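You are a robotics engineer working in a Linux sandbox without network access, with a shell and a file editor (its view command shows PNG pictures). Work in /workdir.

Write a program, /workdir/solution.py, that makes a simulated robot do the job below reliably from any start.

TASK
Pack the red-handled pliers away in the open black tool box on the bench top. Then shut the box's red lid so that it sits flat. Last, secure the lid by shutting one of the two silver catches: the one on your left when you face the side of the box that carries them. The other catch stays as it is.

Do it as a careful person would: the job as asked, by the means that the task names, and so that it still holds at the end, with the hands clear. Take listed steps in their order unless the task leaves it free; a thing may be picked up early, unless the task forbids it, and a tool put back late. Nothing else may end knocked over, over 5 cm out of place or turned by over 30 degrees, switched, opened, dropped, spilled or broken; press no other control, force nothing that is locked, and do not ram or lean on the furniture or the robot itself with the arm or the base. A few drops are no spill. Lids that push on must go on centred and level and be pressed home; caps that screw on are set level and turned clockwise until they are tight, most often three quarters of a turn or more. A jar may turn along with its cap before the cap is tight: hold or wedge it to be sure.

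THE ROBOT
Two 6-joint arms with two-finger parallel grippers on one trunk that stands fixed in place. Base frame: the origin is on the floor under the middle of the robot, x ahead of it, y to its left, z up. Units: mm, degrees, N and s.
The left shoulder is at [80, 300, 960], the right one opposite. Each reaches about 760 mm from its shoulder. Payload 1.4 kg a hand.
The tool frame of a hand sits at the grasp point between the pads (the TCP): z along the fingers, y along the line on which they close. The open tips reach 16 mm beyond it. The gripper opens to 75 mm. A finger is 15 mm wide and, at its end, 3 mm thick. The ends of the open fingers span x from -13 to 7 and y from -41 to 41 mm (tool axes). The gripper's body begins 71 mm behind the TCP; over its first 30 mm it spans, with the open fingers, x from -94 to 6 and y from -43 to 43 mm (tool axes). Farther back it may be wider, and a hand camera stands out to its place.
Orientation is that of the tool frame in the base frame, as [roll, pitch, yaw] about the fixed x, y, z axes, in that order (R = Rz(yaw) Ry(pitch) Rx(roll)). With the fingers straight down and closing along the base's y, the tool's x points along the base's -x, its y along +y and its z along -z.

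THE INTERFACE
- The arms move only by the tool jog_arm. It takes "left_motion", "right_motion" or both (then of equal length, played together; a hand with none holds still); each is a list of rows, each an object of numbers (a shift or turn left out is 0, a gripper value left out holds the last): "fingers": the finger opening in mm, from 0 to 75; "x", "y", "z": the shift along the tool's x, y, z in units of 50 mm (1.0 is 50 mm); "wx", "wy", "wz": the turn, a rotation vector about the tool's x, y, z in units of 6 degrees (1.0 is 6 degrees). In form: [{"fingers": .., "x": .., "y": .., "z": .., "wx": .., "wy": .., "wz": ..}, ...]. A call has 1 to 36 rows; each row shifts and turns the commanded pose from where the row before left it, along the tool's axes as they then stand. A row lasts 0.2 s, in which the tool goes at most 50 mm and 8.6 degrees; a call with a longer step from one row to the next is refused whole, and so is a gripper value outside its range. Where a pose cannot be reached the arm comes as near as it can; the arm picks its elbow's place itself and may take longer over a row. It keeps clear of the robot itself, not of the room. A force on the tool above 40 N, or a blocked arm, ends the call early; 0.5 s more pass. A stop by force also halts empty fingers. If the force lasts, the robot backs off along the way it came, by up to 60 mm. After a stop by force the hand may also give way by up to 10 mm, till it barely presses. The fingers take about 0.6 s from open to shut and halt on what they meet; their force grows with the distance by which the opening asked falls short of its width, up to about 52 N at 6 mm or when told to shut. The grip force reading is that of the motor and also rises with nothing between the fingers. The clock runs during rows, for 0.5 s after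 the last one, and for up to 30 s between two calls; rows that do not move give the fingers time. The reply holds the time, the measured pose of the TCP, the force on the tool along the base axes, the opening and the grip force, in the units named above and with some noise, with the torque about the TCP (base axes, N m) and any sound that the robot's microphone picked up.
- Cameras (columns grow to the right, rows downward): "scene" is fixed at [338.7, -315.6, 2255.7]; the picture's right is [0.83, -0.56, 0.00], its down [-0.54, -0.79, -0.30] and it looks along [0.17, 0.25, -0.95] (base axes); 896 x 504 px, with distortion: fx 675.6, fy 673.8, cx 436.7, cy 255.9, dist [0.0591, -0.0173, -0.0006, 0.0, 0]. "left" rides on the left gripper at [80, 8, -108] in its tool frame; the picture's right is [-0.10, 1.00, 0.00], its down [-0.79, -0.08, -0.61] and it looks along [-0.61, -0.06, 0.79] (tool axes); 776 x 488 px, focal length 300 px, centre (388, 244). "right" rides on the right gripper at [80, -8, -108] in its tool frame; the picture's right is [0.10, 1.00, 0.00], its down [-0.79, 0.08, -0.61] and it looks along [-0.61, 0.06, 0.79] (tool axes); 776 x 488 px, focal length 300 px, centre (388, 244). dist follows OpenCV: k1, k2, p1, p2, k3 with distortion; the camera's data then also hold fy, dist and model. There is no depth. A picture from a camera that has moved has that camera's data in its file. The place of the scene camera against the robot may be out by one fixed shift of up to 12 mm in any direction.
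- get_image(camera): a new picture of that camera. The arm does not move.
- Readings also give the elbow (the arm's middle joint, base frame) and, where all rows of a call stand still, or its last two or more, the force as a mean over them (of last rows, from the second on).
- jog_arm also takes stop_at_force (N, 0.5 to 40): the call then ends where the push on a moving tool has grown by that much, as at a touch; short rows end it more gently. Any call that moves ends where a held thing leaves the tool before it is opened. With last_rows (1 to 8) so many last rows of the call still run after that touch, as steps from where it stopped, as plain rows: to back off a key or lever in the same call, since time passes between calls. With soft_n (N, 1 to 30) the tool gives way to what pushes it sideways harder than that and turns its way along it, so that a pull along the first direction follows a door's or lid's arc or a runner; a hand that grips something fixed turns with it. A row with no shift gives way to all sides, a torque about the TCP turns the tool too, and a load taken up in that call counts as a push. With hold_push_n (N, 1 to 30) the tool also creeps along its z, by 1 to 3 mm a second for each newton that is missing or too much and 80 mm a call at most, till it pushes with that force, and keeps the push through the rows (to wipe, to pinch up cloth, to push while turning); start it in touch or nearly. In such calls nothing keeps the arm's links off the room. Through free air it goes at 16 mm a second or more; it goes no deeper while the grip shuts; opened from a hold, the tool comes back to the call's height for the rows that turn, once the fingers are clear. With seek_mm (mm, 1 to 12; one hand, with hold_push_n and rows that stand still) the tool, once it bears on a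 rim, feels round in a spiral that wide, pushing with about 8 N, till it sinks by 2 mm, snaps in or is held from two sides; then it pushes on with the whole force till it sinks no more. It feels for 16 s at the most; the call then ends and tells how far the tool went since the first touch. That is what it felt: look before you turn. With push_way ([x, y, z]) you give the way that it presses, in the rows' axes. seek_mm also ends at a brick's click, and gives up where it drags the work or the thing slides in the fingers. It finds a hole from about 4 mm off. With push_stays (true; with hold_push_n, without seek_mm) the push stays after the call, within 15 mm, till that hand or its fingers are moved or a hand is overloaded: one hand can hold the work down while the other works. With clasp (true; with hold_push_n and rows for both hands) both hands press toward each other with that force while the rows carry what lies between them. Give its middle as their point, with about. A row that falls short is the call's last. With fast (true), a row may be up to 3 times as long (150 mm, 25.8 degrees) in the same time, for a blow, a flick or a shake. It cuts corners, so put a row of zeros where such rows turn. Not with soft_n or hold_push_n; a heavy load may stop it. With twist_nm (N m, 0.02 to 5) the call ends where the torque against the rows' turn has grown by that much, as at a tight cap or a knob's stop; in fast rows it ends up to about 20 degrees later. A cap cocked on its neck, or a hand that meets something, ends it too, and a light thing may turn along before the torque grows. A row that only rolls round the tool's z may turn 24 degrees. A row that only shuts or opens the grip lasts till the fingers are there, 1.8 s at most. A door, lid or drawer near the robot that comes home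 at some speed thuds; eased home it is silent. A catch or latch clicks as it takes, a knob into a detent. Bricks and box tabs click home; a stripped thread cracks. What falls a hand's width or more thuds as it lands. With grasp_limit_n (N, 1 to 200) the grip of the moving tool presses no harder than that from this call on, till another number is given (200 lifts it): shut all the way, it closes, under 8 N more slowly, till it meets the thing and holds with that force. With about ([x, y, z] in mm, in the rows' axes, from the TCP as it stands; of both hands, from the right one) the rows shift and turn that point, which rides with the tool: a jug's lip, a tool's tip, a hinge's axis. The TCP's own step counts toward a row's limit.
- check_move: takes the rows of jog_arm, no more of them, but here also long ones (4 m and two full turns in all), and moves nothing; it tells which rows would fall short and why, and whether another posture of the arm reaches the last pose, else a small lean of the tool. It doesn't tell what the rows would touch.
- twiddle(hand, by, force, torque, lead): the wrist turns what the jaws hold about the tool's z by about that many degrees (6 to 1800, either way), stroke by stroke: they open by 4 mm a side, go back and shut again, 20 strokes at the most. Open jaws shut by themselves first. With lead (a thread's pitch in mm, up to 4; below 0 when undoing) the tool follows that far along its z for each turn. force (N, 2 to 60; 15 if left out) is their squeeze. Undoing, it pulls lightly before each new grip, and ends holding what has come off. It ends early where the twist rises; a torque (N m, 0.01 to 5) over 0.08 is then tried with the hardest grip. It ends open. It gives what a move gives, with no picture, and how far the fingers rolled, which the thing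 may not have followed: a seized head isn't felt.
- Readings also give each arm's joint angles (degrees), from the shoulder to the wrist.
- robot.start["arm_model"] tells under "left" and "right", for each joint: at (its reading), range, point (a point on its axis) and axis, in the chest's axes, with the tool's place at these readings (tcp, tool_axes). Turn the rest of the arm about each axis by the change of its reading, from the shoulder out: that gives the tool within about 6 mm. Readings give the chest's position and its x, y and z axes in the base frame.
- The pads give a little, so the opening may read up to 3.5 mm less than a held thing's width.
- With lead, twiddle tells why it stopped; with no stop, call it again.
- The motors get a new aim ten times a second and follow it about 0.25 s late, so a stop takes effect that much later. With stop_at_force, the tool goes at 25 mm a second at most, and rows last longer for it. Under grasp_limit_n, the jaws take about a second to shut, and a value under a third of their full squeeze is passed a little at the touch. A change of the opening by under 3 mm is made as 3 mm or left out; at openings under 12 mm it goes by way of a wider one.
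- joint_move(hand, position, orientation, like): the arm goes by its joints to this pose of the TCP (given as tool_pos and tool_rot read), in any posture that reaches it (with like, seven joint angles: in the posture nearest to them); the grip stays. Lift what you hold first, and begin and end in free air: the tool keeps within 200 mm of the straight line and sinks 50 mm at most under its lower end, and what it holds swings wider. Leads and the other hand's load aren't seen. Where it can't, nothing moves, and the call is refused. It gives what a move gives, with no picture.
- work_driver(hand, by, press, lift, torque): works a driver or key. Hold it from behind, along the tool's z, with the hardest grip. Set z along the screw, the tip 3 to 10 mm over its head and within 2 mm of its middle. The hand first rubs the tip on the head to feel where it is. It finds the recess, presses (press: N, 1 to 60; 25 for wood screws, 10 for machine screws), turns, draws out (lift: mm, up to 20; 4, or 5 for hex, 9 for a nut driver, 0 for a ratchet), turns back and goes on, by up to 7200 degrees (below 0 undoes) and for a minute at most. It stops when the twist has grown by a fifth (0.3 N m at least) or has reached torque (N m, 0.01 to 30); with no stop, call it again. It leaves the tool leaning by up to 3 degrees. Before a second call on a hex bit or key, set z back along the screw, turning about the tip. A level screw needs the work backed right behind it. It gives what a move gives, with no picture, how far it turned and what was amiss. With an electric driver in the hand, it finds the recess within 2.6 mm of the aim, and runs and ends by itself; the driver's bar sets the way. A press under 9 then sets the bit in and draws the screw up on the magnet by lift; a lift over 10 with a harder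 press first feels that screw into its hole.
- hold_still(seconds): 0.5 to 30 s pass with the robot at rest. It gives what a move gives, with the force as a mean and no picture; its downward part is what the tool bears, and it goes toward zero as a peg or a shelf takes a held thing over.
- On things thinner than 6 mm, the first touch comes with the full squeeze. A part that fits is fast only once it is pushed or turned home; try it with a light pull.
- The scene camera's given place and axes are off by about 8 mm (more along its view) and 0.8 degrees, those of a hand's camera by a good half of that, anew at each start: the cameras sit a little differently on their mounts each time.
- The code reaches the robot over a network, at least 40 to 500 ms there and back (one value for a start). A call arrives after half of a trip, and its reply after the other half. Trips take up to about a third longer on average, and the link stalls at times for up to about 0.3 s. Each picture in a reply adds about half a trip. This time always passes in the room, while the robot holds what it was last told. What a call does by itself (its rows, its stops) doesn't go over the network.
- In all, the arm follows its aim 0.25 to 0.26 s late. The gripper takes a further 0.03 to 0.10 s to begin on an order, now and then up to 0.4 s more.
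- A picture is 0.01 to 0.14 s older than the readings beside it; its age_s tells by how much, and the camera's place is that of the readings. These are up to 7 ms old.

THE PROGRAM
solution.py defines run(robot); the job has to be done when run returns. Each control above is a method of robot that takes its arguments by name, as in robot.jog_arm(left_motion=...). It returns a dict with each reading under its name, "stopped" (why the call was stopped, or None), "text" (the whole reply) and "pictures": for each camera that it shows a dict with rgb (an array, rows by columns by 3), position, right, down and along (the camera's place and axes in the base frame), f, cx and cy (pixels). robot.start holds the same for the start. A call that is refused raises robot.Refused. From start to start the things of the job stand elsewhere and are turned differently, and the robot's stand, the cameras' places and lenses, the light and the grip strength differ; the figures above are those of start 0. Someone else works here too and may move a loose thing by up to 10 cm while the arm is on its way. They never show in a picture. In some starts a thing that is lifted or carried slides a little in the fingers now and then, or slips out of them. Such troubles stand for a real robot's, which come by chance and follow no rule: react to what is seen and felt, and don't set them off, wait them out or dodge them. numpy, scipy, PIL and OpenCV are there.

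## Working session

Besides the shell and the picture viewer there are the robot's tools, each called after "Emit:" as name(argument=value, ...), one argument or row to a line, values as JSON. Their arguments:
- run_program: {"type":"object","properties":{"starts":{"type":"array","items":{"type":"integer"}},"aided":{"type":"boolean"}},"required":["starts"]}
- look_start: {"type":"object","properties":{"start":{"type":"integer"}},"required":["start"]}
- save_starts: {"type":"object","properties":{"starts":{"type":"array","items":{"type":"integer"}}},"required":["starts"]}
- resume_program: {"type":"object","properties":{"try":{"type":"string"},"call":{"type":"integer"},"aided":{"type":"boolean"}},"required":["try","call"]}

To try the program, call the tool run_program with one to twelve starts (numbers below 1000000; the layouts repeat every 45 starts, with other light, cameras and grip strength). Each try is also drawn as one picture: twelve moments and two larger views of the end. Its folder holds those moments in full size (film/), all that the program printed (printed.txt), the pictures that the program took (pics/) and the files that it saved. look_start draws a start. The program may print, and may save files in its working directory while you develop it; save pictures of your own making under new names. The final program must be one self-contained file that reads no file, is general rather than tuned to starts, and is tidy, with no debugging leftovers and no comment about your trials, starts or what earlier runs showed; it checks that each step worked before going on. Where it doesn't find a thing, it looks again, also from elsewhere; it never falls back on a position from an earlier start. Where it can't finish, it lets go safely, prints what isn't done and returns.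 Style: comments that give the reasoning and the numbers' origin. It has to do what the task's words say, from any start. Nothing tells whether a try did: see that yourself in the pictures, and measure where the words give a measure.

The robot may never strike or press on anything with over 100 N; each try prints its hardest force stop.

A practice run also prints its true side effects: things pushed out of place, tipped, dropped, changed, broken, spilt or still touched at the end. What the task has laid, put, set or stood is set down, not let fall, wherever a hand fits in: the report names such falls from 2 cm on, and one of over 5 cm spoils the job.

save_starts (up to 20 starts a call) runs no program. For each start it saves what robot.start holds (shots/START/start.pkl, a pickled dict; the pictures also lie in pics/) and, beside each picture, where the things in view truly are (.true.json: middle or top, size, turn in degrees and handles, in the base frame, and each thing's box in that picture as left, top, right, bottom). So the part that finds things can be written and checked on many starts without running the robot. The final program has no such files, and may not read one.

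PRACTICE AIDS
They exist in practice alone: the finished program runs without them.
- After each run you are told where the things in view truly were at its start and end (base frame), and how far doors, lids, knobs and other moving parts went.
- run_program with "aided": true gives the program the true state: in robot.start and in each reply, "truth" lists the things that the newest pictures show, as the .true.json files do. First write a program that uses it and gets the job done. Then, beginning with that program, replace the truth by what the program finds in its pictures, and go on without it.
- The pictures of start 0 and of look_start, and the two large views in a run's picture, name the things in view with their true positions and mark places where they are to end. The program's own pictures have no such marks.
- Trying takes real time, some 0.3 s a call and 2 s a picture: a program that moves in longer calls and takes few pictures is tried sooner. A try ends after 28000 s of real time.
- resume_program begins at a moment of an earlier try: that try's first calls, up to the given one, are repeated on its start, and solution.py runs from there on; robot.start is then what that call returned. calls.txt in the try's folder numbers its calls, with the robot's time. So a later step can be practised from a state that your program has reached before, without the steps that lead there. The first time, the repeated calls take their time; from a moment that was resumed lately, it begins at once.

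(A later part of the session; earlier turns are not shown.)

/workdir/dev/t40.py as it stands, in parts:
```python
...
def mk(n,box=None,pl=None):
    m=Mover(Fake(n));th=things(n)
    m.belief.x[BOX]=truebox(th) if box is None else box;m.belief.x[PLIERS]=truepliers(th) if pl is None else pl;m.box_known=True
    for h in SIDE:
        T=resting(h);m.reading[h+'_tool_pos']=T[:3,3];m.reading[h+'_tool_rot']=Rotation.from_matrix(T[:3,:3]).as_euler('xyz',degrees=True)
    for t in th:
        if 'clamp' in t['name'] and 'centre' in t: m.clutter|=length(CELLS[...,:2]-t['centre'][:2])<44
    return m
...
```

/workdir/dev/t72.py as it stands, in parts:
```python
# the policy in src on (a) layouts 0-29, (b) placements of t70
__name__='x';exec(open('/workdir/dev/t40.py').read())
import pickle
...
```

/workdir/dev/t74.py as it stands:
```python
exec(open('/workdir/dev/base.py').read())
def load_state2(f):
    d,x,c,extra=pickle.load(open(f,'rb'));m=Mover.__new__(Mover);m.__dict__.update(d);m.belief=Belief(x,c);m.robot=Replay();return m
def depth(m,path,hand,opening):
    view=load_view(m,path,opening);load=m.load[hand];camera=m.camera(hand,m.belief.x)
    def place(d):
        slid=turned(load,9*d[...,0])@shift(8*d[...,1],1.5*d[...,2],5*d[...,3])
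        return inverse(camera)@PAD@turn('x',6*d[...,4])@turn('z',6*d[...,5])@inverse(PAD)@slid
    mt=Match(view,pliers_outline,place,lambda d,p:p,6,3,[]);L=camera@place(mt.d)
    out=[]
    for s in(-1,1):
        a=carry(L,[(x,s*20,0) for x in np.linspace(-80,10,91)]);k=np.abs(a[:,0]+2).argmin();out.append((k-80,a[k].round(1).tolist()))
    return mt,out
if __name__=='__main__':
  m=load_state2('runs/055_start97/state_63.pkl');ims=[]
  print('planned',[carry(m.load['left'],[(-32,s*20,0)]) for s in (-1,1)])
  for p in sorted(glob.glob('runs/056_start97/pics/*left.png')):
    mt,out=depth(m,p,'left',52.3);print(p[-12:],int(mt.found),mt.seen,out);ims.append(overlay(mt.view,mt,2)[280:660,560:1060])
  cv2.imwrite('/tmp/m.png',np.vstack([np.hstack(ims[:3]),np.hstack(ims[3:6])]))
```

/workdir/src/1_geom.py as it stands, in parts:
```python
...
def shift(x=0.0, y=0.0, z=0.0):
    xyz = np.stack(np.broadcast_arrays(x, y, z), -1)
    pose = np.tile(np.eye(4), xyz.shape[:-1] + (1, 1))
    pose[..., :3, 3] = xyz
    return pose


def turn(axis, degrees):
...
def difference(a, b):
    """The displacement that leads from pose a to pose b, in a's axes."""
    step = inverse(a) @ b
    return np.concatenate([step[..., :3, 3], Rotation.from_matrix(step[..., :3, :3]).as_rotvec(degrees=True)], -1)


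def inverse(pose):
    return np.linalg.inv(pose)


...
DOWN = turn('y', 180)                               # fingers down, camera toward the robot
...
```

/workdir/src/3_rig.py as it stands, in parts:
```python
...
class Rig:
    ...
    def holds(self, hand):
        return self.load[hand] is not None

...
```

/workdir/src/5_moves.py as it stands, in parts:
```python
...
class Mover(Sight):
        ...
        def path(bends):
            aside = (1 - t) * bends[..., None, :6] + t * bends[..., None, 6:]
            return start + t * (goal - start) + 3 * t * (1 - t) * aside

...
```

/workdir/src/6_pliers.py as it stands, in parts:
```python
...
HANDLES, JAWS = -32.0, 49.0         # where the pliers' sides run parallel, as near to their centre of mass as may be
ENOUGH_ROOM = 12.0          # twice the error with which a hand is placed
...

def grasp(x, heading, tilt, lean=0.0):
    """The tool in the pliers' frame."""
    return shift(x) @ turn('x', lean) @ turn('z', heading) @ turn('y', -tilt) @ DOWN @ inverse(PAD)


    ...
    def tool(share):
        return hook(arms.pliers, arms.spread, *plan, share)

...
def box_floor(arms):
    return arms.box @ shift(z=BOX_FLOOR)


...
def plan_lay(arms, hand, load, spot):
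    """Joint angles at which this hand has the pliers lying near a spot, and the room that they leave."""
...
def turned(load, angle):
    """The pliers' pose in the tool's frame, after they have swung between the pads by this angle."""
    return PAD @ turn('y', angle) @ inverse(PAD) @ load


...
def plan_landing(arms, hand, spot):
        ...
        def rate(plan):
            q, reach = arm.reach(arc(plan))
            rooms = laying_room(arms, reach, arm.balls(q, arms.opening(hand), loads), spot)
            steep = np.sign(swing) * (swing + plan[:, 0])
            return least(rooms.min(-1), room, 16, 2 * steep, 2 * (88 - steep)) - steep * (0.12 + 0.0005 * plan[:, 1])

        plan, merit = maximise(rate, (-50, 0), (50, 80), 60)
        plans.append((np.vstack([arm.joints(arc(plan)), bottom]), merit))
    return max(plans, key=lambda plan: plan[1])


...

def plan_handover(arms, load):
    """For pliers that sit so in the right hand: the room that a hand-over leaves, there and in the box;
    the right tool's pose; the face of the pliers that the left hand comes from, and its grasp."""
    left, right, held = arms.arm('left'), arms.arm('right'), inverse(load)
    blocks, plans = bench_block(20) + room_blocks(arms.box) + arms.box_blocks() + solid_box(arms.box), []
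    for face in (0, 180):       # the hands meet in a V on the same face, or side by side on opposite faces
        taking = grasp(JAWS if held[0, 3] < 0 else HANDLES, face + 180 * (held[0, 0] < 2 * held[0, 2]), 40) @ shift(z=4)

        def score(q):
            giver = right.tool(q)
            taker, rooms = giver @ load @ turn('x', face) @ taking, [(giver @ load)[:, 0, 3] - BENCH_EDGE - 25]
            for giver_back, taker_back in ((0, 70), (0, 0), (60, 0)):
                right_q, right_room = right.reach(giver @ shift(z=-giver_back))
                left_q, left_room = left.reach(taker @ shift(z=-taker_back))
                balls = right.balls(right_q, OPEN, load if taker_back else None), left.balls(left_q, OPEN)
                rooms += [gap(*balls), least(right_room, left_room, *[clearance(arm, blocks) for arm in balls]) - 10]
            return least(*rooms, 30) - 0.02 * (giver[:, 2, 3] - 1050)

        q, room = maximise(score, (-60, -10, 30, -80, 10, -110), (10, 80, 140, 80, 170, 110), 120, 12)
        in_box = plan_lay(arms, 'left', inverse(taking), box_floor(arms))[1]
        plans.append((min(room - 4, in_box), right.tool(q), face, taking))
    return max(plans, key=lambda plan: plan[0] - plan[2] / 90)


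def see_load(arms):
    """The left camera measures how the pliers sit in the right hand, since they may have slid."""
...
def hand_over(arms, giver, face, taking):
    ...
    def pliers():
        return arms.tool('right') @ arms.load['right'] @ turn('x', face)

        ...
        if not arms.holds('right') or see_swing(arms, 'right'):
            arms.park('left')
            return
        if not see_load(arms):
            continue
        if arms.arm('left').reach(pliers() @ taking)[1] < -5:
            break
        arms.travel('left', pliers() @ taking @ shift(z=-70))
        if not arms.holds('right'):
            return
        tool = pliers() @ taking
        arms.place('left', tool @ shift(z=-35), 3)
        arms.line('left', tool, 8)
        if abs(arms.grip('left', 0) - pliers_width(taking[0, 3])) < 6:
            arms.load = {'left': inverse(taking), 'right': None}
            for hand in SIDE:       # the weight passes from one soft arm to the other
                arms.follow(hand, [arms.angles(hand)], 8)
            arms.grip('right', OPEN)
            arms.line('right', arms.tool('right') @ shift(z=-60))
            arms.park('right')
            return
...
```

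```bash
cd /workdir && cat src/7_lid.py; cat dev/t40.py; cat dev/t75.py; cat build.sh
```

```text
# ---------------------------------------------------------------- the lid

LID_DEPTH, RAMP = LID_TOP - RIM, 23.0       # on a steeper ramp the lid slides off by itself


def lid_grip(box, plan, angle, back=0.0, ramp=0.0, opening=LID_DEPTH):
    """The tool astride the lid's near end: one pad on its top, one under its rim, the tips 19 mm in.

    The carry bar would be out of reach when the box is turned to the right."""
    y, first, last = np.moveaxis(plan, -1, 0)
    swing = last + (first - last) * angle / LID_OPEN
    return (box @ lid_frame(angle) @ shift(-199, y, RIM) @ turn('y', ramp) @ shift(3 - back, 0, opening / 2)
            @ turn('z', swing) @ turn('y', 90) @ turn('z', 90))


def plan_lid(arm, box):
    others = bench_block(20) + room_blocks(box) + catch_block(box, LEFT_CATCH)

    def score(plan):
        rooms = []
        for angle, *rest in [(LID_OPEN, 55), (LID_OPEN,), (80,), (55,), (25,), (5, 0, RAMP, OPEN), (5, 45, RAMP, OPEN)]:
            q, room = arm.reach(lid_grip(box, plan, angle, *rest))
            balls = arm.balls(q, OPEN)
            rooms += [room, clearance(balls, others),
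                      clearance(balls, lid_block(box, angle) + body_blocks(box), BEYOND_FINGERS)]
        return np.minimum(least(*rooms), 35) - 0.1 * np.abs(plan[:, 1:]).sum(1) - 0.05 * np.abs(plan[:, 0] + 50)

    return maximise(score, (-65, -40, -40), (-10, 40, 40), 150)[0]


def take_lid(arms):
    plan = plan_lid(arms.arm('left'), arms.box)
    arms.grip('left', OPEN)
    arms.travel('left', lid_grip(arms.box, plan, LID_OPEN, 55))
    if not arms.box_stayed('left'):
        raise Trouble('the box was moved')
    arms.place('left', lid_grip(arms.box, plan, LID_OPEN, 35))
    arms.line('left', lid_grip(arms.box, plan, LID_OPEN))
    if abs(arms.grip('left', 0, 10) - LID_DEPTH) > 9:
        raise Trouble('the hand got no hold on the lid')
    return plan


def lid_load(box, angle):
    """The force that bears the lid at that grip, going by the arm's sag under it. It is in balance at 70 degrees."""
    return 3.2 * np.cos(np.radians(np.asarray(angle)[..., None] + 20)) * (box @ lid_frame(angle))[..., :3, 2]


def lower_lid(arms, plan):
    """Lead the lid down until the lower finger is just above the rim, and draw that finger out.

    A level pad grips so well that it would drag the box along. Pitched down, it is a ramp."""
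    angles = np.linspace(LID_OPEN, 22, 17)
    path, loads = arms.arm('left').joints(lid_grip(arms.box, plan, angles)), lid_load(arms.box, angles)
    for _ in range(3):      # after a stop, on from where the hand has got to
        reached = length(path - arms.angles('left')).argmin()
        if arms.follow('left', path[reached:], 12, loads[reached:]) or arms.opening('left') < 10:
            break
    if arms.opening('left') < 10 or length(path - arms.angles('left')).argmin() < len(path) - 3:
        raise Trouble('the lid could not be led down')
    arms.grip('left', OPEN)
    for angle in (10, 13, 16):      # the lid's weight bends the fingers down by 2 or 3 degrees of these
        arms.line('left', lid_grip(arms.box, plan, angle, 0, RAMP, OPEN), 8, lid_load(arms.box, angle))
        arms.settle('left', lid_grip(arms.box, plan, angle, 0, RAMP, OPEN), 4)
        arms.line('left', lid_grip(arms.box, plan, angle, 45, RAMP, OPEN), 8, lid_load(arms.box, angle))
        if arms.grip('left', 0, 10) < 10:       # the fingers meet: they are out
            arms.lid = 0
            return
        arms.grip('left', OPEN)
    raise Trouble('a finger does not come out from under the lid')


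def see_lid(arms):
    """Find out whether the lid is shut, ajar or open, by which outline fits a close view of the box's near end."""
    arms.belief = arms.belief.loosen(BOX, (8, 8, 2))
    for eye in ((-420, 120, 330), (-380, 260, 300), (-400, 0, 400)):
        arms.view_from('left', *carry(arms.box, [(-130, 0, 120), eye]))
        if arms.fit_lid('left'):
            return arms.lid
    raise Trouble('the lid cannot be made out')


def shut_lid(arms):
    if see_lid(arms) == LID_OPEN:
        lower_lid(arms, take_lid(arms))
        see_lid(arms)
    if arms.lid != 0:
        raise Trouble('the lid does not lie flat')
    arms.clicked = False        # only what is heard from now on can be the catch


# ---------------------------------------------------------------- the catch
# The catch takes up to 40 N to click home, but the box slides under a few. So the left hand
# pushes back just as hard from behind, and a little downward, which adds to the bench's friction.

HOLD_WAY, SEAT_PUSH, SEAT_OPENING = np.array([0, -0.87, -0.5]), np.array([0, -2.0, -4.0]), 50.0
CATCH_TAB = 63.0        # from the pivot; the catch ends at 70
MOST_PUSH = 34.0        # the robot stops at a reading of 40 N, and the joints' friction adds to that


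def shut_box_blocks(box):
    return bench_block(20) + room_blocks(box) + body_blocks(box) + lid_block(box, 0)


def seat(box, plan):
    """The tool astride the lid's back edge, one fingertip on its top and one on its back, where neither can slip."""
    x, slant, lean = np.moveaxis(plan, -1, 0)
    half, angle = SEAT_OPENING / 2, np.radians(slant)
    between_tips = shift(x, HINGE[0] - half * np.cos(angle), LID_TOP - half * np.sin(angle))
    return box @ between_tips @ turn('x', -slant) @ turn('y', -lean) @ DOWN @ shift(z=-16)


def plan_hold(arm, box):
    """A stiff posture for the left hand, about opposite the catch."""
    others, force = shut_box_blocks(box) + lid_fittings(box, 0), MOST_PUSH * box[:3, :3] @ HOLD_WAY

    def score(plan):
        rooms = []
        for back in (45, 0):
            q, room = arm.reach(seat(box, plan) @ shift(z=-back))
            balls = arm.balls(q, SEAT_OPENING)
            rooms += [room - 5, clearance(balls, others, BEYOND_FINGERS),
                      20 + 2 * clearance(balls, others, BEYOND_TIPS)]
        bend = arm.give(q, force)
        return least(*rooms, 15 + joint_room(q + bend), 20) - 0.5 * length(bend) - 0.1 * np.abs(plan[:, 0] - LEFT_CATCH)

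    return maximise(score, (-170, 25, -20), (-100, 50, 65), 200)[0]


def hold_box(arms):
    plan = plan_hold(arms.arm('left'), arms.box)
    arms.grip('left', SEAT_OPENING)
    arms.travel('left', seat(arms.box, plan) @ shift(z=-45))
    if not arms.box_stayed('left'):
        raise Trouble('the box was moved')
    arms.place('left', seat(arms.box, plan) @ shift(z=-10), 3)
    arms.line('left', seat(arms.box, plan), 8, arms.box[:3, :3] @ SEAT_PUSH)
    if length(difference(seat(arms.box, plan), arms.tool('left'))[1:3]) > 15:
        raise Trouble('the lid is not felt where it would lie if it were flat')


def catch_touch(box, plan, angle, depth=0.0, radius=46.0):
    """The tool with its shut fingertips on the catch's outer face, while that stands at this angle."""
    heading, tilt, roll, last_heading, last_tilt = np.moveaxis(plan, -1, 0)
    share = np.clip(angle / CATCH_OPEN, 0, 1)
    place = carry(catch_frame(LEFT_CATCH, angle), [(0, depth - 15 - TIP_RADIUS, radius)])[0]
    tip = pointing(place, last_heading + share * (heading - last_heading), last_tilt + share * (tilt - last_tilt), roll)
    return box @ tip @ inverse(TIP)


def plan_catch(arm, box, others):
    def score(plan):
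        rooms = []
        for angle, depth, back in [(90, -20, 60), (90, -20, 0), (60, 0, 0), (30, 0, 0), (0, 0, 50), (0, 0, 0)]:
            q, room = arm.reach(catch_touch(box, plan, angle, depth) @ shift(z=-back))
            balls = arm.balls(q, 0)
            rooms += [room, 10 + clearance(balls, others),
                      10 + 2 * clearance(balls, catch_block(box, LEFT_CATCH, angle), BEYOND_TIPS)]
        bend = arm.give(q, MOST_PUSH * box[:3, 1])
        square_on = catch_touch(box, plan, 0)[:, :3, 2] @ box[:3, 1]
        return least(*rooms, 15 + joint_room(q + bend), 25) + 40 * square_on - length(bend)

    # The camera can stand out to either side of the hand, and the two cases lie far apart.
    tries = [maximise(score, (50, 50, roll - 90, 30, 50), (100, 95, roll + 90, 100, 95), 120) for roll in (-90, 90)]
    return max(tries, key=lambda found: found[1])[0]


def raise_catch(arms, plan):
    """From below, the right fingertips swing the catch up against its keeper. Its pivot's friction keeps it there."""
    arms.grip('right', 0)
    arms.travel('right', catch_touch(arms.box, plan, CATCH_OPEN, -20) @ shift(z=-60))
    arms.look('right')
    arms.line('right', catch_touch(arms.box, plan, CATCH_OPEN, -20))
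    arc = np.stack([catch_touch(arms.box, plan, angle) for angle in np.linspace(CATCH_OPEN, 4, 13)])
    arms.follow('right', arms.arm('right').joints(arc), 8)
    arms.line('right', catch_touch(arms.box, plan, 4, -14))


def press_catch(arms, plan):
    """Push on the catch's free end, harder each time, until it clicks."""
    way, touch, aim = arms.box[:3, 1], catch_touch(arms.box, plan, 4, -3, CATCH_TAB), CATCH_TAB
    for _ in range(4):      # leverage counts, so a touch that comes out low or high is made again
        arms.line('right', catch_touch(arms.box, plan, 4, -16, aim))
        arms.line('right', catch_touch(arms.box, plan, 4, -3, aim), 5, 1.5 * way)
        miss = (touch - arms.tool('right'))[2, 3]
        if abs(miss) < 2.5:
            break
        aim += 0.8 * miss
    arms.follow('right', [arms.angles('right')], 8, 5 * way)
    for push in (15, 21, MOST_PUSH):
        if arms.clicked or arms.distance('right', touch) > 25:
            break
        if not arms.squeeze({'left': arms.box[:3, :3] @ (push * HOLD_WAY - SEAT_PUSH), 'right': (push - 5) * way}):
            break


def shut_catch(arms):
    if not arms.clicked:
        hold_box(arms)
        others = shut_box_blocks(arms.box) + catch_block(arms.box, RIGHT_CATCH)
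        plan = plan_catch(arms.arm('right'), arms.box, others + arms.arm('left').blocks(arms.angles('left')))
        raise_catch(arms, plan)
        press_catch(arms, plan)
    if not arms.clicked:
        raise Trouble('the catch did not click home')
# offline policy test: nudges -> grasp -> lay
exec(open('/workdir/dev/base.py').read())
def mk(n,box=None,pl=None):
    m=Mover(Fake(n));th=things(n)
    m.belief.x[BOX]=truebox(th) if box is None else box;m.belief.x[PLIERS]=truepliers(th) if pl is None else pl;m.box_known=True
    for h in SIDE:
        T=resting(h);m.reading[h+'_tool_pos']=T[:3,3];m.reading[h+'_tool_rot']=Rotation.from_matrix(T[:3,:3]).as_euler('xyz',degrees=True)
    for t in th:
        if 'clamp' in t['name'] and 'centre' in t: m.clutter|=length(CELLS[...,:2]-t['centre'][:2])<44
    return m
def policy(m):
    out=[];cost=rate_lays(m)
    for it in range(8):
        room,merit=rate_grasps(m,m.pliers,m.spread,cost)
        sw=plan_swing(m,cost,merit.max()) if room.max()<ENOUGH_ROOM else None
        if not sw: break
        a=swung(m.pliers,sw[0],1);m.belief.x[PLIERS]=(*a[:2,3],np.degrees(np.arctan2(a[1,0],a[0,0])))
        out.append(f'[{room.max():.0f}] sw{sw[0].astype(int).tolist()}{sw[1].astype(int).tolist()}')
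    g=GRASPS[merit.argmax()];out.append(f'grasp{g.astype(int).tolist()} r={room[merit.argmax()]:.0f}')
    m.load['right']=inverse(grasp(*g[:3]));t=time.time();r=plan_lay(m,'right',m.load['right'],box_floor(m))[1];t1=time.time()
    out.append(f'R={r:.0f}')
    if r<ENOUGH_ROOM:
        l,giver,face,taking=plan_handover(m,m.load['right']);out.append(f'L={l:.0f} f{face} at{giver[:3,3].astype(int).tolist()} ({t1-t:.1f},{time.time()-t1:.1f}s)')
    return ' '.join(out)
if __name__=='__main__':
  for n in map(int,sys.argv[1:]):
    m=mk(n);print(n,m.belief.x[BOX].astype(int),m.belief.x[PLIERS].astype(int),policy(m),flush=True)
__name__='x';exec(open('/workdir/dev/t74.py').read())
import re
pat=sys.argv[1]
for f in sorted(glob.glob(f'runs/{pat}_*/dbg.txt')):
    d=os.path.dirname(f);L=open(f).read().split('\n')
    for i,l in enumerate(L):
        mm=re.match(r'== lay_down #(\d+) (\w+)',l)
        if not mm: continue
        nx=next((x for x in L[i+1:i+8] if 'see_swing' in x),None)
        if not nx or 'False' not in nx: continue
        n=int(re.search(r'#(\d+)',nx).group(1));hand=mm.group(2)
        pics=[p for p in glob.glob(f'{d}/pics/*_{hand}.png')]
        calls=open(f'{d}/calls.txt').read().split('\n');k=sum('get_image' in c for c in calls[:n])
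        allp=sorted(p for p in glob.glob(f'{d}/pics/*.png') if '/000_' not in p)
        if k>len(allp) or hand not in allp[k-1]: print(d,'no pic');continue
        m=load_state2(f'{d}/state_{mm.group(1)}.pkl');gx=inverse(m.load[hand])[0,3]
        view=load_view(m,allp[k-1],m.opening(hand));load=m.load[hand];camera=m.camera(hand,m.belief.x)
        def place(d):
            slid=turned(load,9*d[...,0])@shift(8*d[...,1],1.5*d[...,2],5*d[...,3])
            return inverse(camera)@PAD@turn('x',6*d[...,4])@turn('z',6*d[...,5])@inverse(PAD)@slid
        mt=Match(view,pliers_outline,place,lambda d,p:p,6,3,[]);Lm=camera@place(mt.d)
        w=20 if gx<0 else 8;out=[]
        for P in (load,Lm):
          for s in(-1,1):
            a=carry(P,[(x,s*w,0) for x in np.linspace(-80,86,167)]);out.append(a[np.abs(a[:,0]+2).argmin(),2])
        print(d[5:],hand,'x %.0f'%gx,'fit',int(mt.found),mt.seen,'plan z %.0f'%out[0],'seen z %.0f %.0f'%(out[2],out[3]),'turn %.0f'%(9*mt.d[0]),flush=True)
#!/bin/bash
# ./build.sh -> final solution.py ; ./build.sh dev [script] [state.pkl] -> with dev hooks
cd /workdir
cat src/*.py > solution.py
if [ "$1" = dev ]; then cat dev/hooks.py $2 >> solution.py; fi
if [ -n "$3" ]; then echo "_STATE='$(base64 -w0 $3)'" >> solution.py; fi
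python3 -m py_compile solution.py && rm -rf __pycache__ && wc -l solution.py
```

```bash
cd /workdir && cat dev/base.py | head -60; cat dev/hooks.py; cat dev/x60.py; cat ev.sh pl.sh
```

```text
import glob,os,pickle,json,time,sys
for _f in sorted(glob.glob('/workdir/src/*.py')): exec(compile(open(_f).read(),_f,'exec'))
np.set_printoptions(precision=1,suppress=True,linewidth=200)
def truebox(things):
    lid=[x for x in things if x['name']=='tool box lid'][0]
    ax=-np.array(lid['axis']); yaw=np.degrees(np.arctan2(ax[1],ax[0]))
    cs=[x for x in things if x['name']=='tool box left catch']
    if cs:
        d=np.array(lid['pivot'])-cs[0]['pivot'];y2=np.degrees(np.arctan2(d[1],d[0])-np.arctan2(214,112));yaw=(yaw+y2)/2
    p=np.array(lid['pivot'])-carry(turn('z',yaw),[(0,106,123)])[0];return np.r_[p[:2],yaw]
def truepliers(things):
    T=[x for x in things if x['name']=='pliers']
    return np.r_[T[0]['centre'][:2],T[0]['yaw']] if T else None
def things(s): return json.load(open(f'/workdir/shots/{s}/pics/000_scene.true.json'))['things']
def wrap(d): d=np.array(d,float);d[2]=(d[2]+180)%360-180;return d
class Fake:
    def __init__(s,n):
        s.start=pickle.load(open(f'/workdir/shots/{n}/start.pkl','rb'));s.start['truth']=things(n);s.start.setdefault('stopped',None);s.start.setdefault('text','');s.n=0
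    def __getattr__(s,k):
        def f(**kw):
            s.n+=1;return s.start
        return f
def overlay(view,match,sc=1):
    im=cv2.resize((255*(view.rgb[...,::-1]/255.)**.75).astype(np.uint8),None,fx=sc,fy=sc,interpolation=cv2.INTER_CUBIC)
    hid=cv2.resize(view.hidden,None,fx=sc,fy=sc,interpolation=cv2.INTER_NEAREST)>0;im[hid]=im[hid]*.7+(60,0,0)
    P,o,k=match.visible()
    if len(P):
        P=match.bend(match.d,P);u=view.pixels(carry(match.place(match.d),P));n=unit(view.pixels(carry(match.place(match.d),P+o))-u);off,st=match.edges(u,n,k,2)
        for a,b,c in zip(u,off,st): cv2.circle(im,tuple((((a+.5)*sc-.5)*16).astype(int).tolist()),20,(0,255,0) if abs(b)<1.6 and c>.15 else (255,0,255) if c>.15 else (0,255,255),-1,cv2.LINE_AA,4)
    return im
def load_pic(path):
    p=json.load(open(path[:-4]+'.json'));p['rgb']=cv2.imread(path)[...,::-1].copy();return p
class Replay:
    def __init__(s): s.pic=None
    def get_image(s,camera): return dict(pictures={camera:s.pic})
def load_state(run):
    f=sorted(glob.glob(f'/workdir/runs/{run}/state_*.pkl'))[0];d,x,c,extra=pickle.load(open(f,'rb'))
    m=Mover.__new__(Mover);m.spread=0.;m.pliers_known=False;m.clutter=np.zeros(CELLS.shape[:2],bool);m.__dict__.update(d);m.belief=Belief(x,c);m.robot=Replay();return m
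def load_view(m,path,opening=None):
    cam=path[:-4].split('_')[-1];m.robot.pic=p=load_pic(path)
    if cam in SIDE:
        T=given_pose(p)@inverse(m.mount[cam]);m.reading[cam+'_tool_pos']=T[:3,3];m.reading[cam+'_tool_rot']=Rotation.from_matrix(T[:3,:3]).as_euler('xyz',degrees=True)
        if opening is not None: m.reading[cam+'_width']=opening
    return m.picture(cam)


# ======== DEV ONLY
import threading as _th,os as _os,pickle as _pk,time as _time
_t=_th.Timer(1500,lambda:(print('WATCHDOG',flush=True),_os._exit(3)));_t.daemon=True;_t.start()
np.set_printoptions(precision=1,suppress=True,linewidth=220)
def dbg(*a):
    with open('dbg.txt','a') as f: print(*a,file=f)
def _extra(l): return [x for x in l['text'].split('\n') if x and not x.startswith(('stops so far','clock','left_','right_','chest','left joints','right joints','stopped'))]
class _Count:
    def __init__(s,r): s._r=r;s.start=r.start;s.n=0;s.truth=r.start.get('truth');s.np=0
    def __getattr__(s,k):
        f=getattr(s._r,k)
        if k=='Refused': return f
        def g(**kw):
            s.n+=1;r=f(**kw)
            if 'truth' in r and r['truth']: s.truth=r['truth']
            return r
        return g
_ri=Rig.__init__
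def _init(s,robot): _ri(s,_Count(robot))
Rig.__init__=_init
_jog=Rig.jog
def jog(s,mo,**o):
    ok=_jog(s,mo,**o);l=s.reading
    if not ok or _extra(l): dbg(f"   #{s.robot.n} {list(mo)} STOP/TEXT",l['stopped'],_extra(l))
    return ok
Rig.jog=jog
_fol=Rig.follow
def follow(s,hand,path,pace=30,push=(0,0,0),**o):
    ok=_fol(s,hand,path,pace,push,**o);l=s.reading;T=s.arm(hand).tool(path[-1])
    dbg(f"   #{s.robot.n} t={l['clock']:.0f} {hand[0]} to",T[:3,3],'err',s.tool(hand)[:3,3]-T[:3,3],'dq',s.angles(hand)-path[-1],'F',l[hand+'_wrist_force'],'w',l[hand+'_width'],'' if not np.any(push) else ('push',np.round(np.reshape(push,(-1,3))[-1]).tolist()))
    return ok
Rig.follow=follow
_gr=Rig.grip
def grip(s,hand,*a,**o):
    w=_gr(s,hand,*a,**o);dbg(f"   #{s.robot.n} grip {hand}",a,o,'->',w,s.reading[hand+'_grip_force']);return w
Rig.grip=grip
def _overlay(view,match):
    im=(255*(np.clip(view.rgb[...,::-1],0,255)/255.)**.75).astype(np.uint8);hid=view.hidden>0;im[hid]=im[hid]*.8+(40,0,0)
    if match is not None:
        P,o,k=match.visible()
        if len(P):
            P=match.bend(match.d,P);u=view.pixels(carry(match.place(match.d),P));n=unit(view.pixels(carry(match.place(match.d),P+o))-u);off,st=match.edges(u,n,k,2)
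            for a,b,c in zip(u,off,st): cv2.circle(im,tuple((a*16).astype(int).tolist()),20,(0,255,0) if abs(b)<1.6 and c>.15 else (255,0,255) if c>.15 else (0,255,255),-1,cv2.LINE_AA,4)
    return im
_ms=[]
_ob=Belief.observe
def observe(s,*a,**k):
    m,b=_ob(s,*a,**k);_ms.append((m,b));return m,b
Belief.observe=observe
def _taken(s):
    t=[m for m,b in _ms if b is s.belief];return t[0] if t else (max([m for m,b in _ms],key=lambda m:m.found) if _ms else None)
_lk=Sight.look
def look(s,camera,*a,**k):
    _ms.clear();T0=s.tool(camera) if camera in SIDE else np.eye(4);B0=s.box
    v=_lk(s,camera,*a,**k);m=_taken(s);T1=s.tool(camera) if camera in SIDE else np.eye(4)
    dbg(f" #{s.robot.n} look {camera}",v.has_box,m and (int(m.found),m.seen,m.d),'tries',len(_ms),'box',s.belief.x[BOX],'tcp-in-box moved',(inverse(s.box)@T1)[:3,3]-(inverse(B0)@T0)[:3,3],*((s.belief.x[OFFSETS[camera]],s.belief.x[SHOULDER[camera]]) if camera in SIDE else ()))
    cv2.imwrite(f'v{s.robot.n:03d}_{camera}.jpg',_overlay(v,m));return v
Sight.look=look
_fp=Sight.find_pliers
def find_pliers(s,view,*a,**k):
    _ms.clear();ok=_fp(s,view,*a,**k);m=_taken(s)
    dbg(f" #{s.robot.n} pliers",ok,m and (int(m.found),m.seen),'tries',len(_ms),s.belief.x[PLIERS],round(s.spread),[(t['centre'],t['yaw']) for t in (s.robot.truth or []) if t['name']=='pliers'])
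    cv2.imwrite(f'v{s.robot.n:03d}_pliers.jpg',_overlay(view,m));return ok
Sight.find_pliers=find_pliers
_lm=Rig.learn_mount
def learn_mount(s,hand,views):
    _ms.clear();ok=_lm(s,hand,views);m=_taken(s);dbg(' mount',hand,ok,int(m.found),m.seen,s.belief.x[MOUNT[hand]]);return ok
Rig.learn_mount=learn_mount
def snap(s,*cams):
    for c in cams:
        r=s.robot.get_image(camera=c);cv2.imwrite(f'v{s.robot.n:03d}_snap_{c}.jpg',r['pictures'][c]['rgb'][...,::-1])
    dbg(f' #{s.robot.n} truth',*[f"{t['name'][-5:]}={t['now']}" if 'now' in t else f"{t['name'][-6:]}@{[round(v) for v in t['centre']]}/{t.get('yaw')}/{t.get('tilt')}" for t in (s.robot.truth or []) if 'centre' in t and 'right' not in t['name'] and ('box' in t['name'] or 'pliers' in t['name'])])
_st=Rig.settle
def settle(s,hand,tool,*a):
    n=s.robot.n;_st(s,hand,tool,*a);dbg(f'   #{s.robot.n} settle {s.robot.n-n}x err',s.tool(hand)[:3,3]-tool[:3,3])
Rig.settle=settle
def keep(s,**extra):
    d={k:v for k,v in s.__dict__.items() if k not in('robot','belief')};d['reading']={k:v for k,v in s.reading.items() if k!='pictures'}
    _pk.dump((d,s.belief.x,s.belief.covariance,extra),open(f'state_{s.robot.n}.pkl','wb'));dbg('  KEPT',s.robot.n)
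def resume(cls,robot):
    import base64
    d,x,c,extra=_pk.loads(base64.b64decode(_STATE));s=cls.__new__(cls);s.__dict__.update(d);s.belief=Belief(x,c);s.robot=_Count(robot);return s,extra

_fl=Sight.fit_lid
def fit_lid(s,camera):
    _ms.clear();ok=_fl(s,camera);dbg(f' #{s.robot.n} fit_lid',ok,s.lid,[(int(m.found),m.seen) for m,b in _ms],s.belief.x[BOX]);m=_taken(s);cv2.imwrite(f'v{s.robot.n:03d}_lid.jpg',_overlay(m.view,m));return ok
Sight.fit_lid=fit_lid
def _wrap(name):
    f=globals()[name]
    def g(arms,*a,**k):
        if name in('pick_up','nudge','hand_over','lay_down','take_lid'): keep(arms)
        dbg('==',name,f'#{arms.robot.n}',*[x if np.ndim(x)<2 else '' for x in (a if name!='nudge' else a[0])]);r=f(arms,*a,**k)
        if arms.robot.truth: snap(arms,'scene')
        return r
    globals()[name]=g
for _n in ('take_lid','lower_lid','raise_catch','press_catch','shut_catch','hold_box','nudge','pick_up','hand_over','lay_down'):
    if _n in globals(): _wrap(_n)

_sq=Rig.squeeze
def squeeze(s,forces):
    ok=_sq(s,forces);dbg(f'   #{s.robot.n} squeeze',*[(h,round(float(length(f))),carry(inverse(s.box)@s.tool(h),[(0,0,16)])[0]) for h,f in forces.items()]);return ok
Rig.squeeze=squeeze

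_sl=see_load
def see_load(arms):
    _ms.clear();L=arms.load['right'];ok=_sl(arms);m=_taken(arms);dbg(f' #{arms.robot.n} see_load',m.good,int(m.found),m.seen,[int(x.found) for x,_ in _ms],'moved',difference(L,arms.load['right']),'pliers at',(arms.tool('right')@arms.load['right'])[:3,3])
    cv2.imwrite(f'v{arms.robot.n:03d}_load.jpg',_overlay(m.view,m))
    if arms.robot.truth: snap(arms,'scene')
    return ok
_ss=see_swing
def see_swing(arms,hand):
    L=arms.load[hand];ms=[];M0=Match.__init__
    def mi(s,*a): M0(s,*a);ms.append(s)
    Match.__init__=mi
    try: ok=_ss(arms,hand)
    finally: Match.__init__=M0
    b=max(ms[:-1],key=lambda m:m.found*m.share);dbg(f' #{arms.robot.n} see_swing',hand,ok,'best',int(b.found),b.seen,'as is',int(ms[-1].found),ms[-1].seen,'moved',difference(inverse(L)@PAD,inverse(arms.load[hand])@PAD))
    cv2.imwrite(f'v{arms.robot.n:03d}_swing.jpg',_overlay(b.view,b if ok else ms[-1]));return ok
see_load.__name__='see_load'
for _n in ('plan_landing',):
    def _w(f=globals()[_n],n=_n):
        def g(*a):
            r=f(*a)
            import inspect
            if 'rate_lays' not in [x.function for x in inspect.stack()[:4]]: dbg('  ',n,a[1],round(float(r[1]),1),'points',len(r[0]),'steep',round(np.degrees(np.arcsin(abs((a[0].arm(a[1]).tool(r[0][0])@a[0].load[a[1]])[2,0])))),'tilt',[round(np.degrees(np.arccos(-T[2,2]))) for T in a[0].arm(a[1]).tool(r[0][[0,-1]])])
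            return r
        return g
    globals()[_n]=_w()

_at=attempt
def attempt(arms,step,*more):
    t=_at(arms,step,*more)
    if t: dbg('TROUBLE',step.__name__,t);print('trouble:',t)
    return t
_fa=Rig.fix_aim
def fix_aim(s,hand): _fa(s,hand);dbg(f'   #{s.robot.n} fix_aim',hand,not s.astray[hand])
Rig.fix_aim=fix_aim
STEPS=[(globals()[f.__name__] if f.__name__!='g' else f,n) for f,n in STEPS]
def run(robot):
    arms,_=resume(Mover,robot);arms.reading=robot.start
    for h in SIDE: arms.lose_aim(h)
    for _ in range(3):
        if not attempt(arms,pack_pliers): break
        attempt(arms,stand_clear);attempt(arms,Mover.survey)
    snap(arms,'scene')
#!/bin/bash
# ev.sh 037 : events of all starts of a run
for r in /workdir/runs/$1_*; do echo "== $(basename $r): $(grep -h "^==" $r/dbg.txt | awk '{printf "%s ", $2}' | sed -e 's/take_lid lower_lid/LID/g' -e 's/shut_catch hold_box raise_catch press_catch/CATCH/g')"; grep -h "TROUBLE\|STOP/TEXT" $r/dbg.txt | grep -v "None \['heard: \(thud\|click\)'\]" | sed -e 's/; the commanded pose is now the measured one//' -e 's/STOP.TEXT//' | cut -c1-${2:-170} | head -${3:-8}; grep -h " pliers " $r/dbg.txt | tail -1 | cut -c1-120; done
#!/bin/bash
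# pl.sh run : the pliers part of a log
f=/workdir/runs/$1/dbg.txt; a=$(grep -n -m1 " pliers " $f | cut -d: -f1); n=$(grep -n -m1 "== take_lid" $f | cut -d: -f1)
sed -n "${a:-1},${n:-\$}p" $f | grep -v "KEPT\|settle 0x" | sed -e 's/dq \[[^]]*\]//' -e 's/array//g' -e 's/np.float64//' -e 's/  */ /g' -e 's/, (\[[^]]*\]))/)/' -e 's/tcp-in-box //' -e 's/ x lid=105.0 catch=90.0//' -e 's/\.0\([],) ]\)/\1/g' | cut -c1-${2:-130}
```

```bash
cd /workdir && cat > dev/t76.py <<'EOF'
__name__='x';exec(open('/workdir/dev/t40.py').read())
src=open('/workdir/src/6_pliers.py').read()
a=src.index('def plan_handover');b=src.index('def see_load')
fs={}
for d in (4,9,12):
    exec(src[a:b].replace('shift(z=4)','shift(z=%d)'%d).replace('return max(plans','return max([p+(0,) for p in plans]').replace('plans.append((min(room - 4, in_box), right.tool(q), face, taking))','plans.append((min(room - 4, in_box), right.tool(q), face, taking,room,in_box))'));fs[d]=plan_handover
for n in map(int,sys.argv[1:]):
    m=mk(n);out=[]
    for x,h in ((-46,0),(-26,0),(-46,180),(49,0),(49,180)):
        load=inverse(grasp(x,h,38));r=plan_lay(m,'right',load,box_floor(m))[1]
        if r>=ENOUGH_ROOM: out.append(f'({x},{h}) R');continue
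        out.append(f'({x},{h}) R{r:.0f} '+' '.join('%.0f/%.0f f%d'%(p[4],p[5],p[2]) for p in [fs[d](m,load) for d in fs]))
    print(n,' | '.join(out),flush=True)
EOF
(timeout 550 python3 dev/t76.py 1 6 7 8 19 > /tmp/a.txt 2>&1 &  timeout 550 python3 dev/t76.py 0 2 3 4 5 9 10 > /tmp/b.txt 2>&1; wait); cat /tmp/a.txt /tmp/b.txt
```

```text
1 (-46,0) R-13 32/23 f0 32/22 f0 32/22 f0 | (-26,0) R-14 30/24 f180 29/23 f180 30/23 f180 | (-46,180) R-7 31/23 f180 31/22 f180 31/22 f180 | (49,0) R-11 31/23 f180 31/22 f180 31/22 f180 | (49,180) R-12 28/23 f0 25/22 f0 29/23 f180
6 (-46,0) R-2 32/22 f0 32/21 f0 32/21 f0 | (-26,0) R-1 29/21 f180 29/21 f180 29/21 f180 | (-46,180) R-2 31/22 f180 31/21 f180 31/21 f180 | (49,0) R-5 31/21 f180 31/20 f180 31/18 f180 | (49,180) R-0 28/21 f0 25/20 f0 29/22 f180
7 (-46,0) R0 32/22 f0 32/21 f0 32/21 f0 | (-26,0) R-1 22/22 f0 29/20 f180 29/20 f180 | (-46,180) R-1 31/22 f180 31/21 f180 31/21 f180 | (49,0) R-1 30/20 f180 31/19 f180 30/18 f180 | (49,180) R-0 29/22 f180 30/22 f180 30/22 f180
8 (-46,0) R-7 32/23 f0 32/22 f0 32/22 f0 | (-26,0) R-7 29/24 f180 29/23 f180 30/23 f180 | (-46,180) R-4 31/23 f180 31/22 f180 31/22 f180 | (49,0) R-6 31/23 f180 31/23 f180 31/22 f180 | (49,180) R-4 28/23 f0 25/23 f0 30/23 f180
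19 (-46,0) R-0 32/18 f0 32/17 f0 32/16 f0 | (-26,0) R-0 22/18 f0 20/17 f0 18/16 f0 | (-46,180) R5 31/18 f180 31/17 f180 31/16 f180 | (49,0) R-2 30/15 f180 30/12 f180 30/12 f180 | (49,180) R-0 29/19 f180 29/18 f180 29/18 f180
0 (-46,0) R | (-26,0) R | (-46,180) R | (49,0) R | (49,180) R
2 (-46,0) R | (-26,0) R | (-46,180) R | (49,0) R | (49,180) R
3 (-46,0) R1 32/24 f0 32/23 f0 32/23 f0 | (-26,0) R-0 29/24 f180 30/23 f180 29/23 f180 | (-46,180) R-2 31/24 f180 31/23 f180 31/23 f180 | (49,0) R-1 31/24 f180 31/23 f180 31/23 f180 | (49,180) R-0 28/24 f0 25/23 f0 30/23 f180
4 (-46,0) R | (-26,0) R | (-46,180) R | (49,0) R | (49,180) R
5 (-46,0) R5 32/23 f0 32/22 f0 32/22 f0 | (-26,0) R1 29/23 f180 29/23 f180 29/23 f180 | (-46,180) R | (49,0) R1 30/23 f180 31/22 f180 30/22 f180 | (49,180) R7 28/23 f0 30/23 f180 29/23 f180
9 (-46,0) R | (-26,0) R | (-46,180) R | (49,0) R9 30/23 f180 30/22 f180 30/22 f180 | (49,180) R
10 (-46,0) R-6 32/23 f0 32/22 f0 32/22 f0 | (-26,0) R-6 30/23 f180 30/23 f180 29/23 f180 | (-46,180) R-2 31/23 f180 31/22 f180 31/22 f180 | (49,0) R-6 31/23 f180 31/22 f180 31/22 f180 | (49,180) R-4 28/23 f0 25/22 f0 30/23 f180
```

```bash
cd /workdir && grep -n "PAD\|turned(" src/*.py dev/hooks.py dev/sim.py dev/t74.py dev/t75.py | cut -c1-200; cat dev/sub.py
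```

```text
src/6_pliers.py:5:PAD = shift(-2, 0, 9)       # where the pads meet the pliers while the fingertips stand on the bench
src/6_pliers.py:17:    return shift(x) @ turn('x', lean) @ turn('z', heading) @ turn('y', -tilt) @ DOWN @ inverse(PAD)
src/6_pliers.py:194:def turned(load, angle):
src/6_pliers.py:196:    return PAD @ turn('y', angle) @ inverse(PAD) @ load
src/6_pliers.py:208:            slid = turned(load, angle + 9 * d[..., 0]) @ shift(14 * d[..., 1], 1.5 * d[..., 2], 3 * d[..., 3])
src/6_pliers.py:209:            return inverse(camera) @ PAD @ turn('x', 4 * d[..., 4]) @ turn('z', 4 * d[..., 5]) @ inverse(PAD) @ slid
src/6_pliers.py:231:        flat = turned(load, -swing)
src/6_pliers.py:233:        last, loads = arm.tool(bottom) @ flat, turned(flat, swing * shares)
dev/hooks.py:119:    b=max(ms[:-1],key=lambda m:m.found*m.share);dbg(f' #{arms.robot.n} see_swing',hand,ok,'best',int(b.found),b.seen,'as is',int(ms[-1].found),ms[-1].seen,'moved',difference(inverse(L
dev/t74.py:7:        slid=turned(load,9*d[...,0])@shift(8*d[...,1],1.5*d[...,2],5*d[...,3])
dev/t74.py:8:        return inverse(camera)@PAD@turn('x',6*d[...,4])@turn('z',6*d[...,5])@inverse(PAD)@slid
dev/t75.py:19:            slid=turned(load,9*d[...,0])@shift(8*d[...,1],1.5*d[...,2],5*d[...,3])
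dev/t75.py:20:            return inverse(camera)@PAD@turn('x',6*d[...,4])@turn('z',6*d[...,5])@inverse(PAD)@slid
def sub(p,a,b,n=1):
    p='/workdir/'+p;s=open(p).read();assert s.count(a)==n,(p,a,s.count(a));open(p,'w').write(s.replace(a,b))
def swap(p,start,end,new):
    p='/workdir/'+p;s=open(p).read();a=s.index(start);b=s.index(end,a+1) if end else len(s);open(p,'w').write(s[:a]+new+s[b:])
```

```bash
cd /workdir && cat > /tmp/e.py <<'EOF'
import sys;sys.path.insert(0,'/workdir/dev');from sub import *
f='src/6_pliers.py'
sub(f,"PAD = shift(-2, 0, 9)       # where the pads meet the pliers while the fingertips stand on the bench\n",
"""# Where the pads meet the pliers. The right hand takes them with its tips on the bench; the left one does so in free air.
PAD = {'right': shift(-2, 0, 9), 'left': shift(-2, 0, -1)}
""")
sub(f,"def grasp(x, heading, tilt, lean=0.0):","def grasp(x, heading, tilt, lean=0.0, hand='right'):")
sub(f,"@ DOWN @ inverse(PAD)\n","@ DOWN @ inverse(PAD[hand])\n")
sub(f,'''def turned(load, angle):
    """The pliers' pose in the tool's frame, after they have swung between the pads by this angle."""
    return PAD @ turn('y', angle) @ inverse(PAD) @ load
''','''def turned(hand, load, rotation):
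    """The pliers' pose in the tool's frame, after they have turned so between the pads."""
    return PAD[hand] @ rotation @ inverse(PAD[hand]) @ load
''')
sub(f,"""            slid = turned(load, angle + 9 * d[..., 0]) @ shift(14 * d[..., 1], 1.5 * d[..., 2], 3 * d[..., 3])
            return inverse(camera) @ PAD @ turn('x', 4 * d[..., 4]) @ turn('z', 4 * d[..., 5]) @ inverse(PAD) @ slid
""","""            rotation = turn('x', 4 * d[..., 4]) @ turn('z', 4 * d[..., 5]) @ turn('y', angle + 9 * d[..., 0])
            slide = shift(14 * d[..., 1], 1.5 * d[..., 2], 3 * d[..., 3])
            return inverse(camera) @ turned(hand, load, rotation) @ slide
""")
sub(f,"flat = turned(load, -swing)","flat = turned(hand, load, turn('y', -swing))")
sub(f,"turned(flat, swing * shares)","turned(hand, flat, turn('y', swing * shares))")
sub(f,"""        taking = grasp(JAWS if held[0, 3] < 0 else HANDLES, face + 180 * (held[0, 0] < 2 * held[0, 2]), 40) @ shift(z=4)
""","""        heading = face + 180 * (held[0, 0] < 2 * held[0, 2])
        taking = grasp(JAWS if held[0, 3] < 0 else HANDLES, heading, 40, hand='left')
""")
sub(f,"""        if not arms.holds('right'):
            return
        tool = pliers() @ taking
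""","""        if not arms.holds('right'):
            return
        see_load(arms)      # once more, in nearly the posture of the grasp, which takes out the left arm's own error
        tool = pliers() @ taking
""")
sub('dev/hooks.py',"difference(inverse(L)@PAD,inverse(arms.load[hand])@PAD)","difference(inverse(L)@PAD[hand],inverse(arms.load[hand])@PAD[hand])")
sub('dev/t75.py',"""            slid=turned(load,9*d[...,0])@shift(8*d[...,1],1.5*d[...,2],5*d[...,3])
            return inverse(camera)@PAD@turn('x',6*d[...,4])@turn('z',6*d[...,5])@inverse(PAD)@slid
""","""            return inverse(camera)@turned(hand,load,turn('x',6*d[...,4])@turn('z',6*d[...,5])@turn('y',9*d[...,0]))@shift(8*d[...,1],1.5*d[...,2],5*d[...,3])
""")
EOF
python3 /tmp/e.py && grep -n "inverse(load)\[0, 3\]\|taking\[0, 3\]\|held\[0" src/*.py; cat dev/t74.py; ./build.sh dev && timeout 500 python3 dev/sim.py 7 2>&1 | tail -5
```

```text
src/6_pliers.py:173:    opening = grasp_opening(inverse(load)[0, 3], 0) - 8
src/6_pliers.py:229:    end = shift(80 * np.sign(PLIERS_CENTRE - inverse(load)[0, 3]))
src/6_pliers.py:326:        heading = face + 180 * (held[0, 0] < 2 * held[0, 2])
src/6_pliers.py:327:        taking = grasp(JAWS if held[0, 3] < 0 else HANDLES, heading, 40, hand='left')
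src/6_pliers.py:365:    for eye in ((taking[0, 3], 0, 220), (0, 0, 260), (taking[0, 3], 0, 200)):
src/6_pliers.py:382:        if abs(arms.grip('left', 0) - pliers_width(taking[0, 3])) < 6:
exec(open('/workdir/dev/base.py').read())
def load_state2(f):
    d,x,c,extra=pickle.load(open(f,'rb'));m=Mover.__new__(Mover);m.__dict__.update(d);m.belief=Belief(x,c);m.robot=Replay();return m
def depth(m,path,hand,opening):
    view=load_view(m,path,opening);load=m.load[hand];camera=m.camera(hand,m.belief.x)
    def place(d):
        slid=turned(load,9*d[...,0])@shift(8*d[...,1],1.5*d[...,2],5*d[...,3])
        return inverse(camera)@PAD@turn('x',6*d[...,4])@turn('z',6*d[...,5])@inverse(PAD)@slid
    mt=Match(view,pliers_outline,place,lambda d,p:p,6,3,[]);L=camera@place(mt.d)
    out=[]
    for s in(-1,1):
        a=carry(L,[(x,s*20,0) for x in np.linspace(-80,10,91)]);k=np.abs(a[:,0]+2).argmin();out.append((k-80,a[k].round(1).tolist()))
    return mt,out
if __name__=='__main__':
  m=load_state2('runs/055_start97/state_63.pkl');ims=[]
  print('planned',[carry(m.load['left'],[(-32,s*20,0)]) for s in (-1,1)])
  for p in sorted(glob.glob('runs/056_start97/pics/*left.png')):
    mt,out=depth(m,p,'left',52.3);print(p[-12:],int(mt.found),mt.seen,out);ims.append(overlay(mt.view,mt,2)[280:660,560:1060])
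  cv2.imwrite('/tmp/m.png',np.vstack([np.hstack(ims[:3]),np.hstack(ims[3:6])]))
1992 solution.py
7 dry ok 26.1
log hash c4c48f0b02d012b48e8a58654f461db6
```

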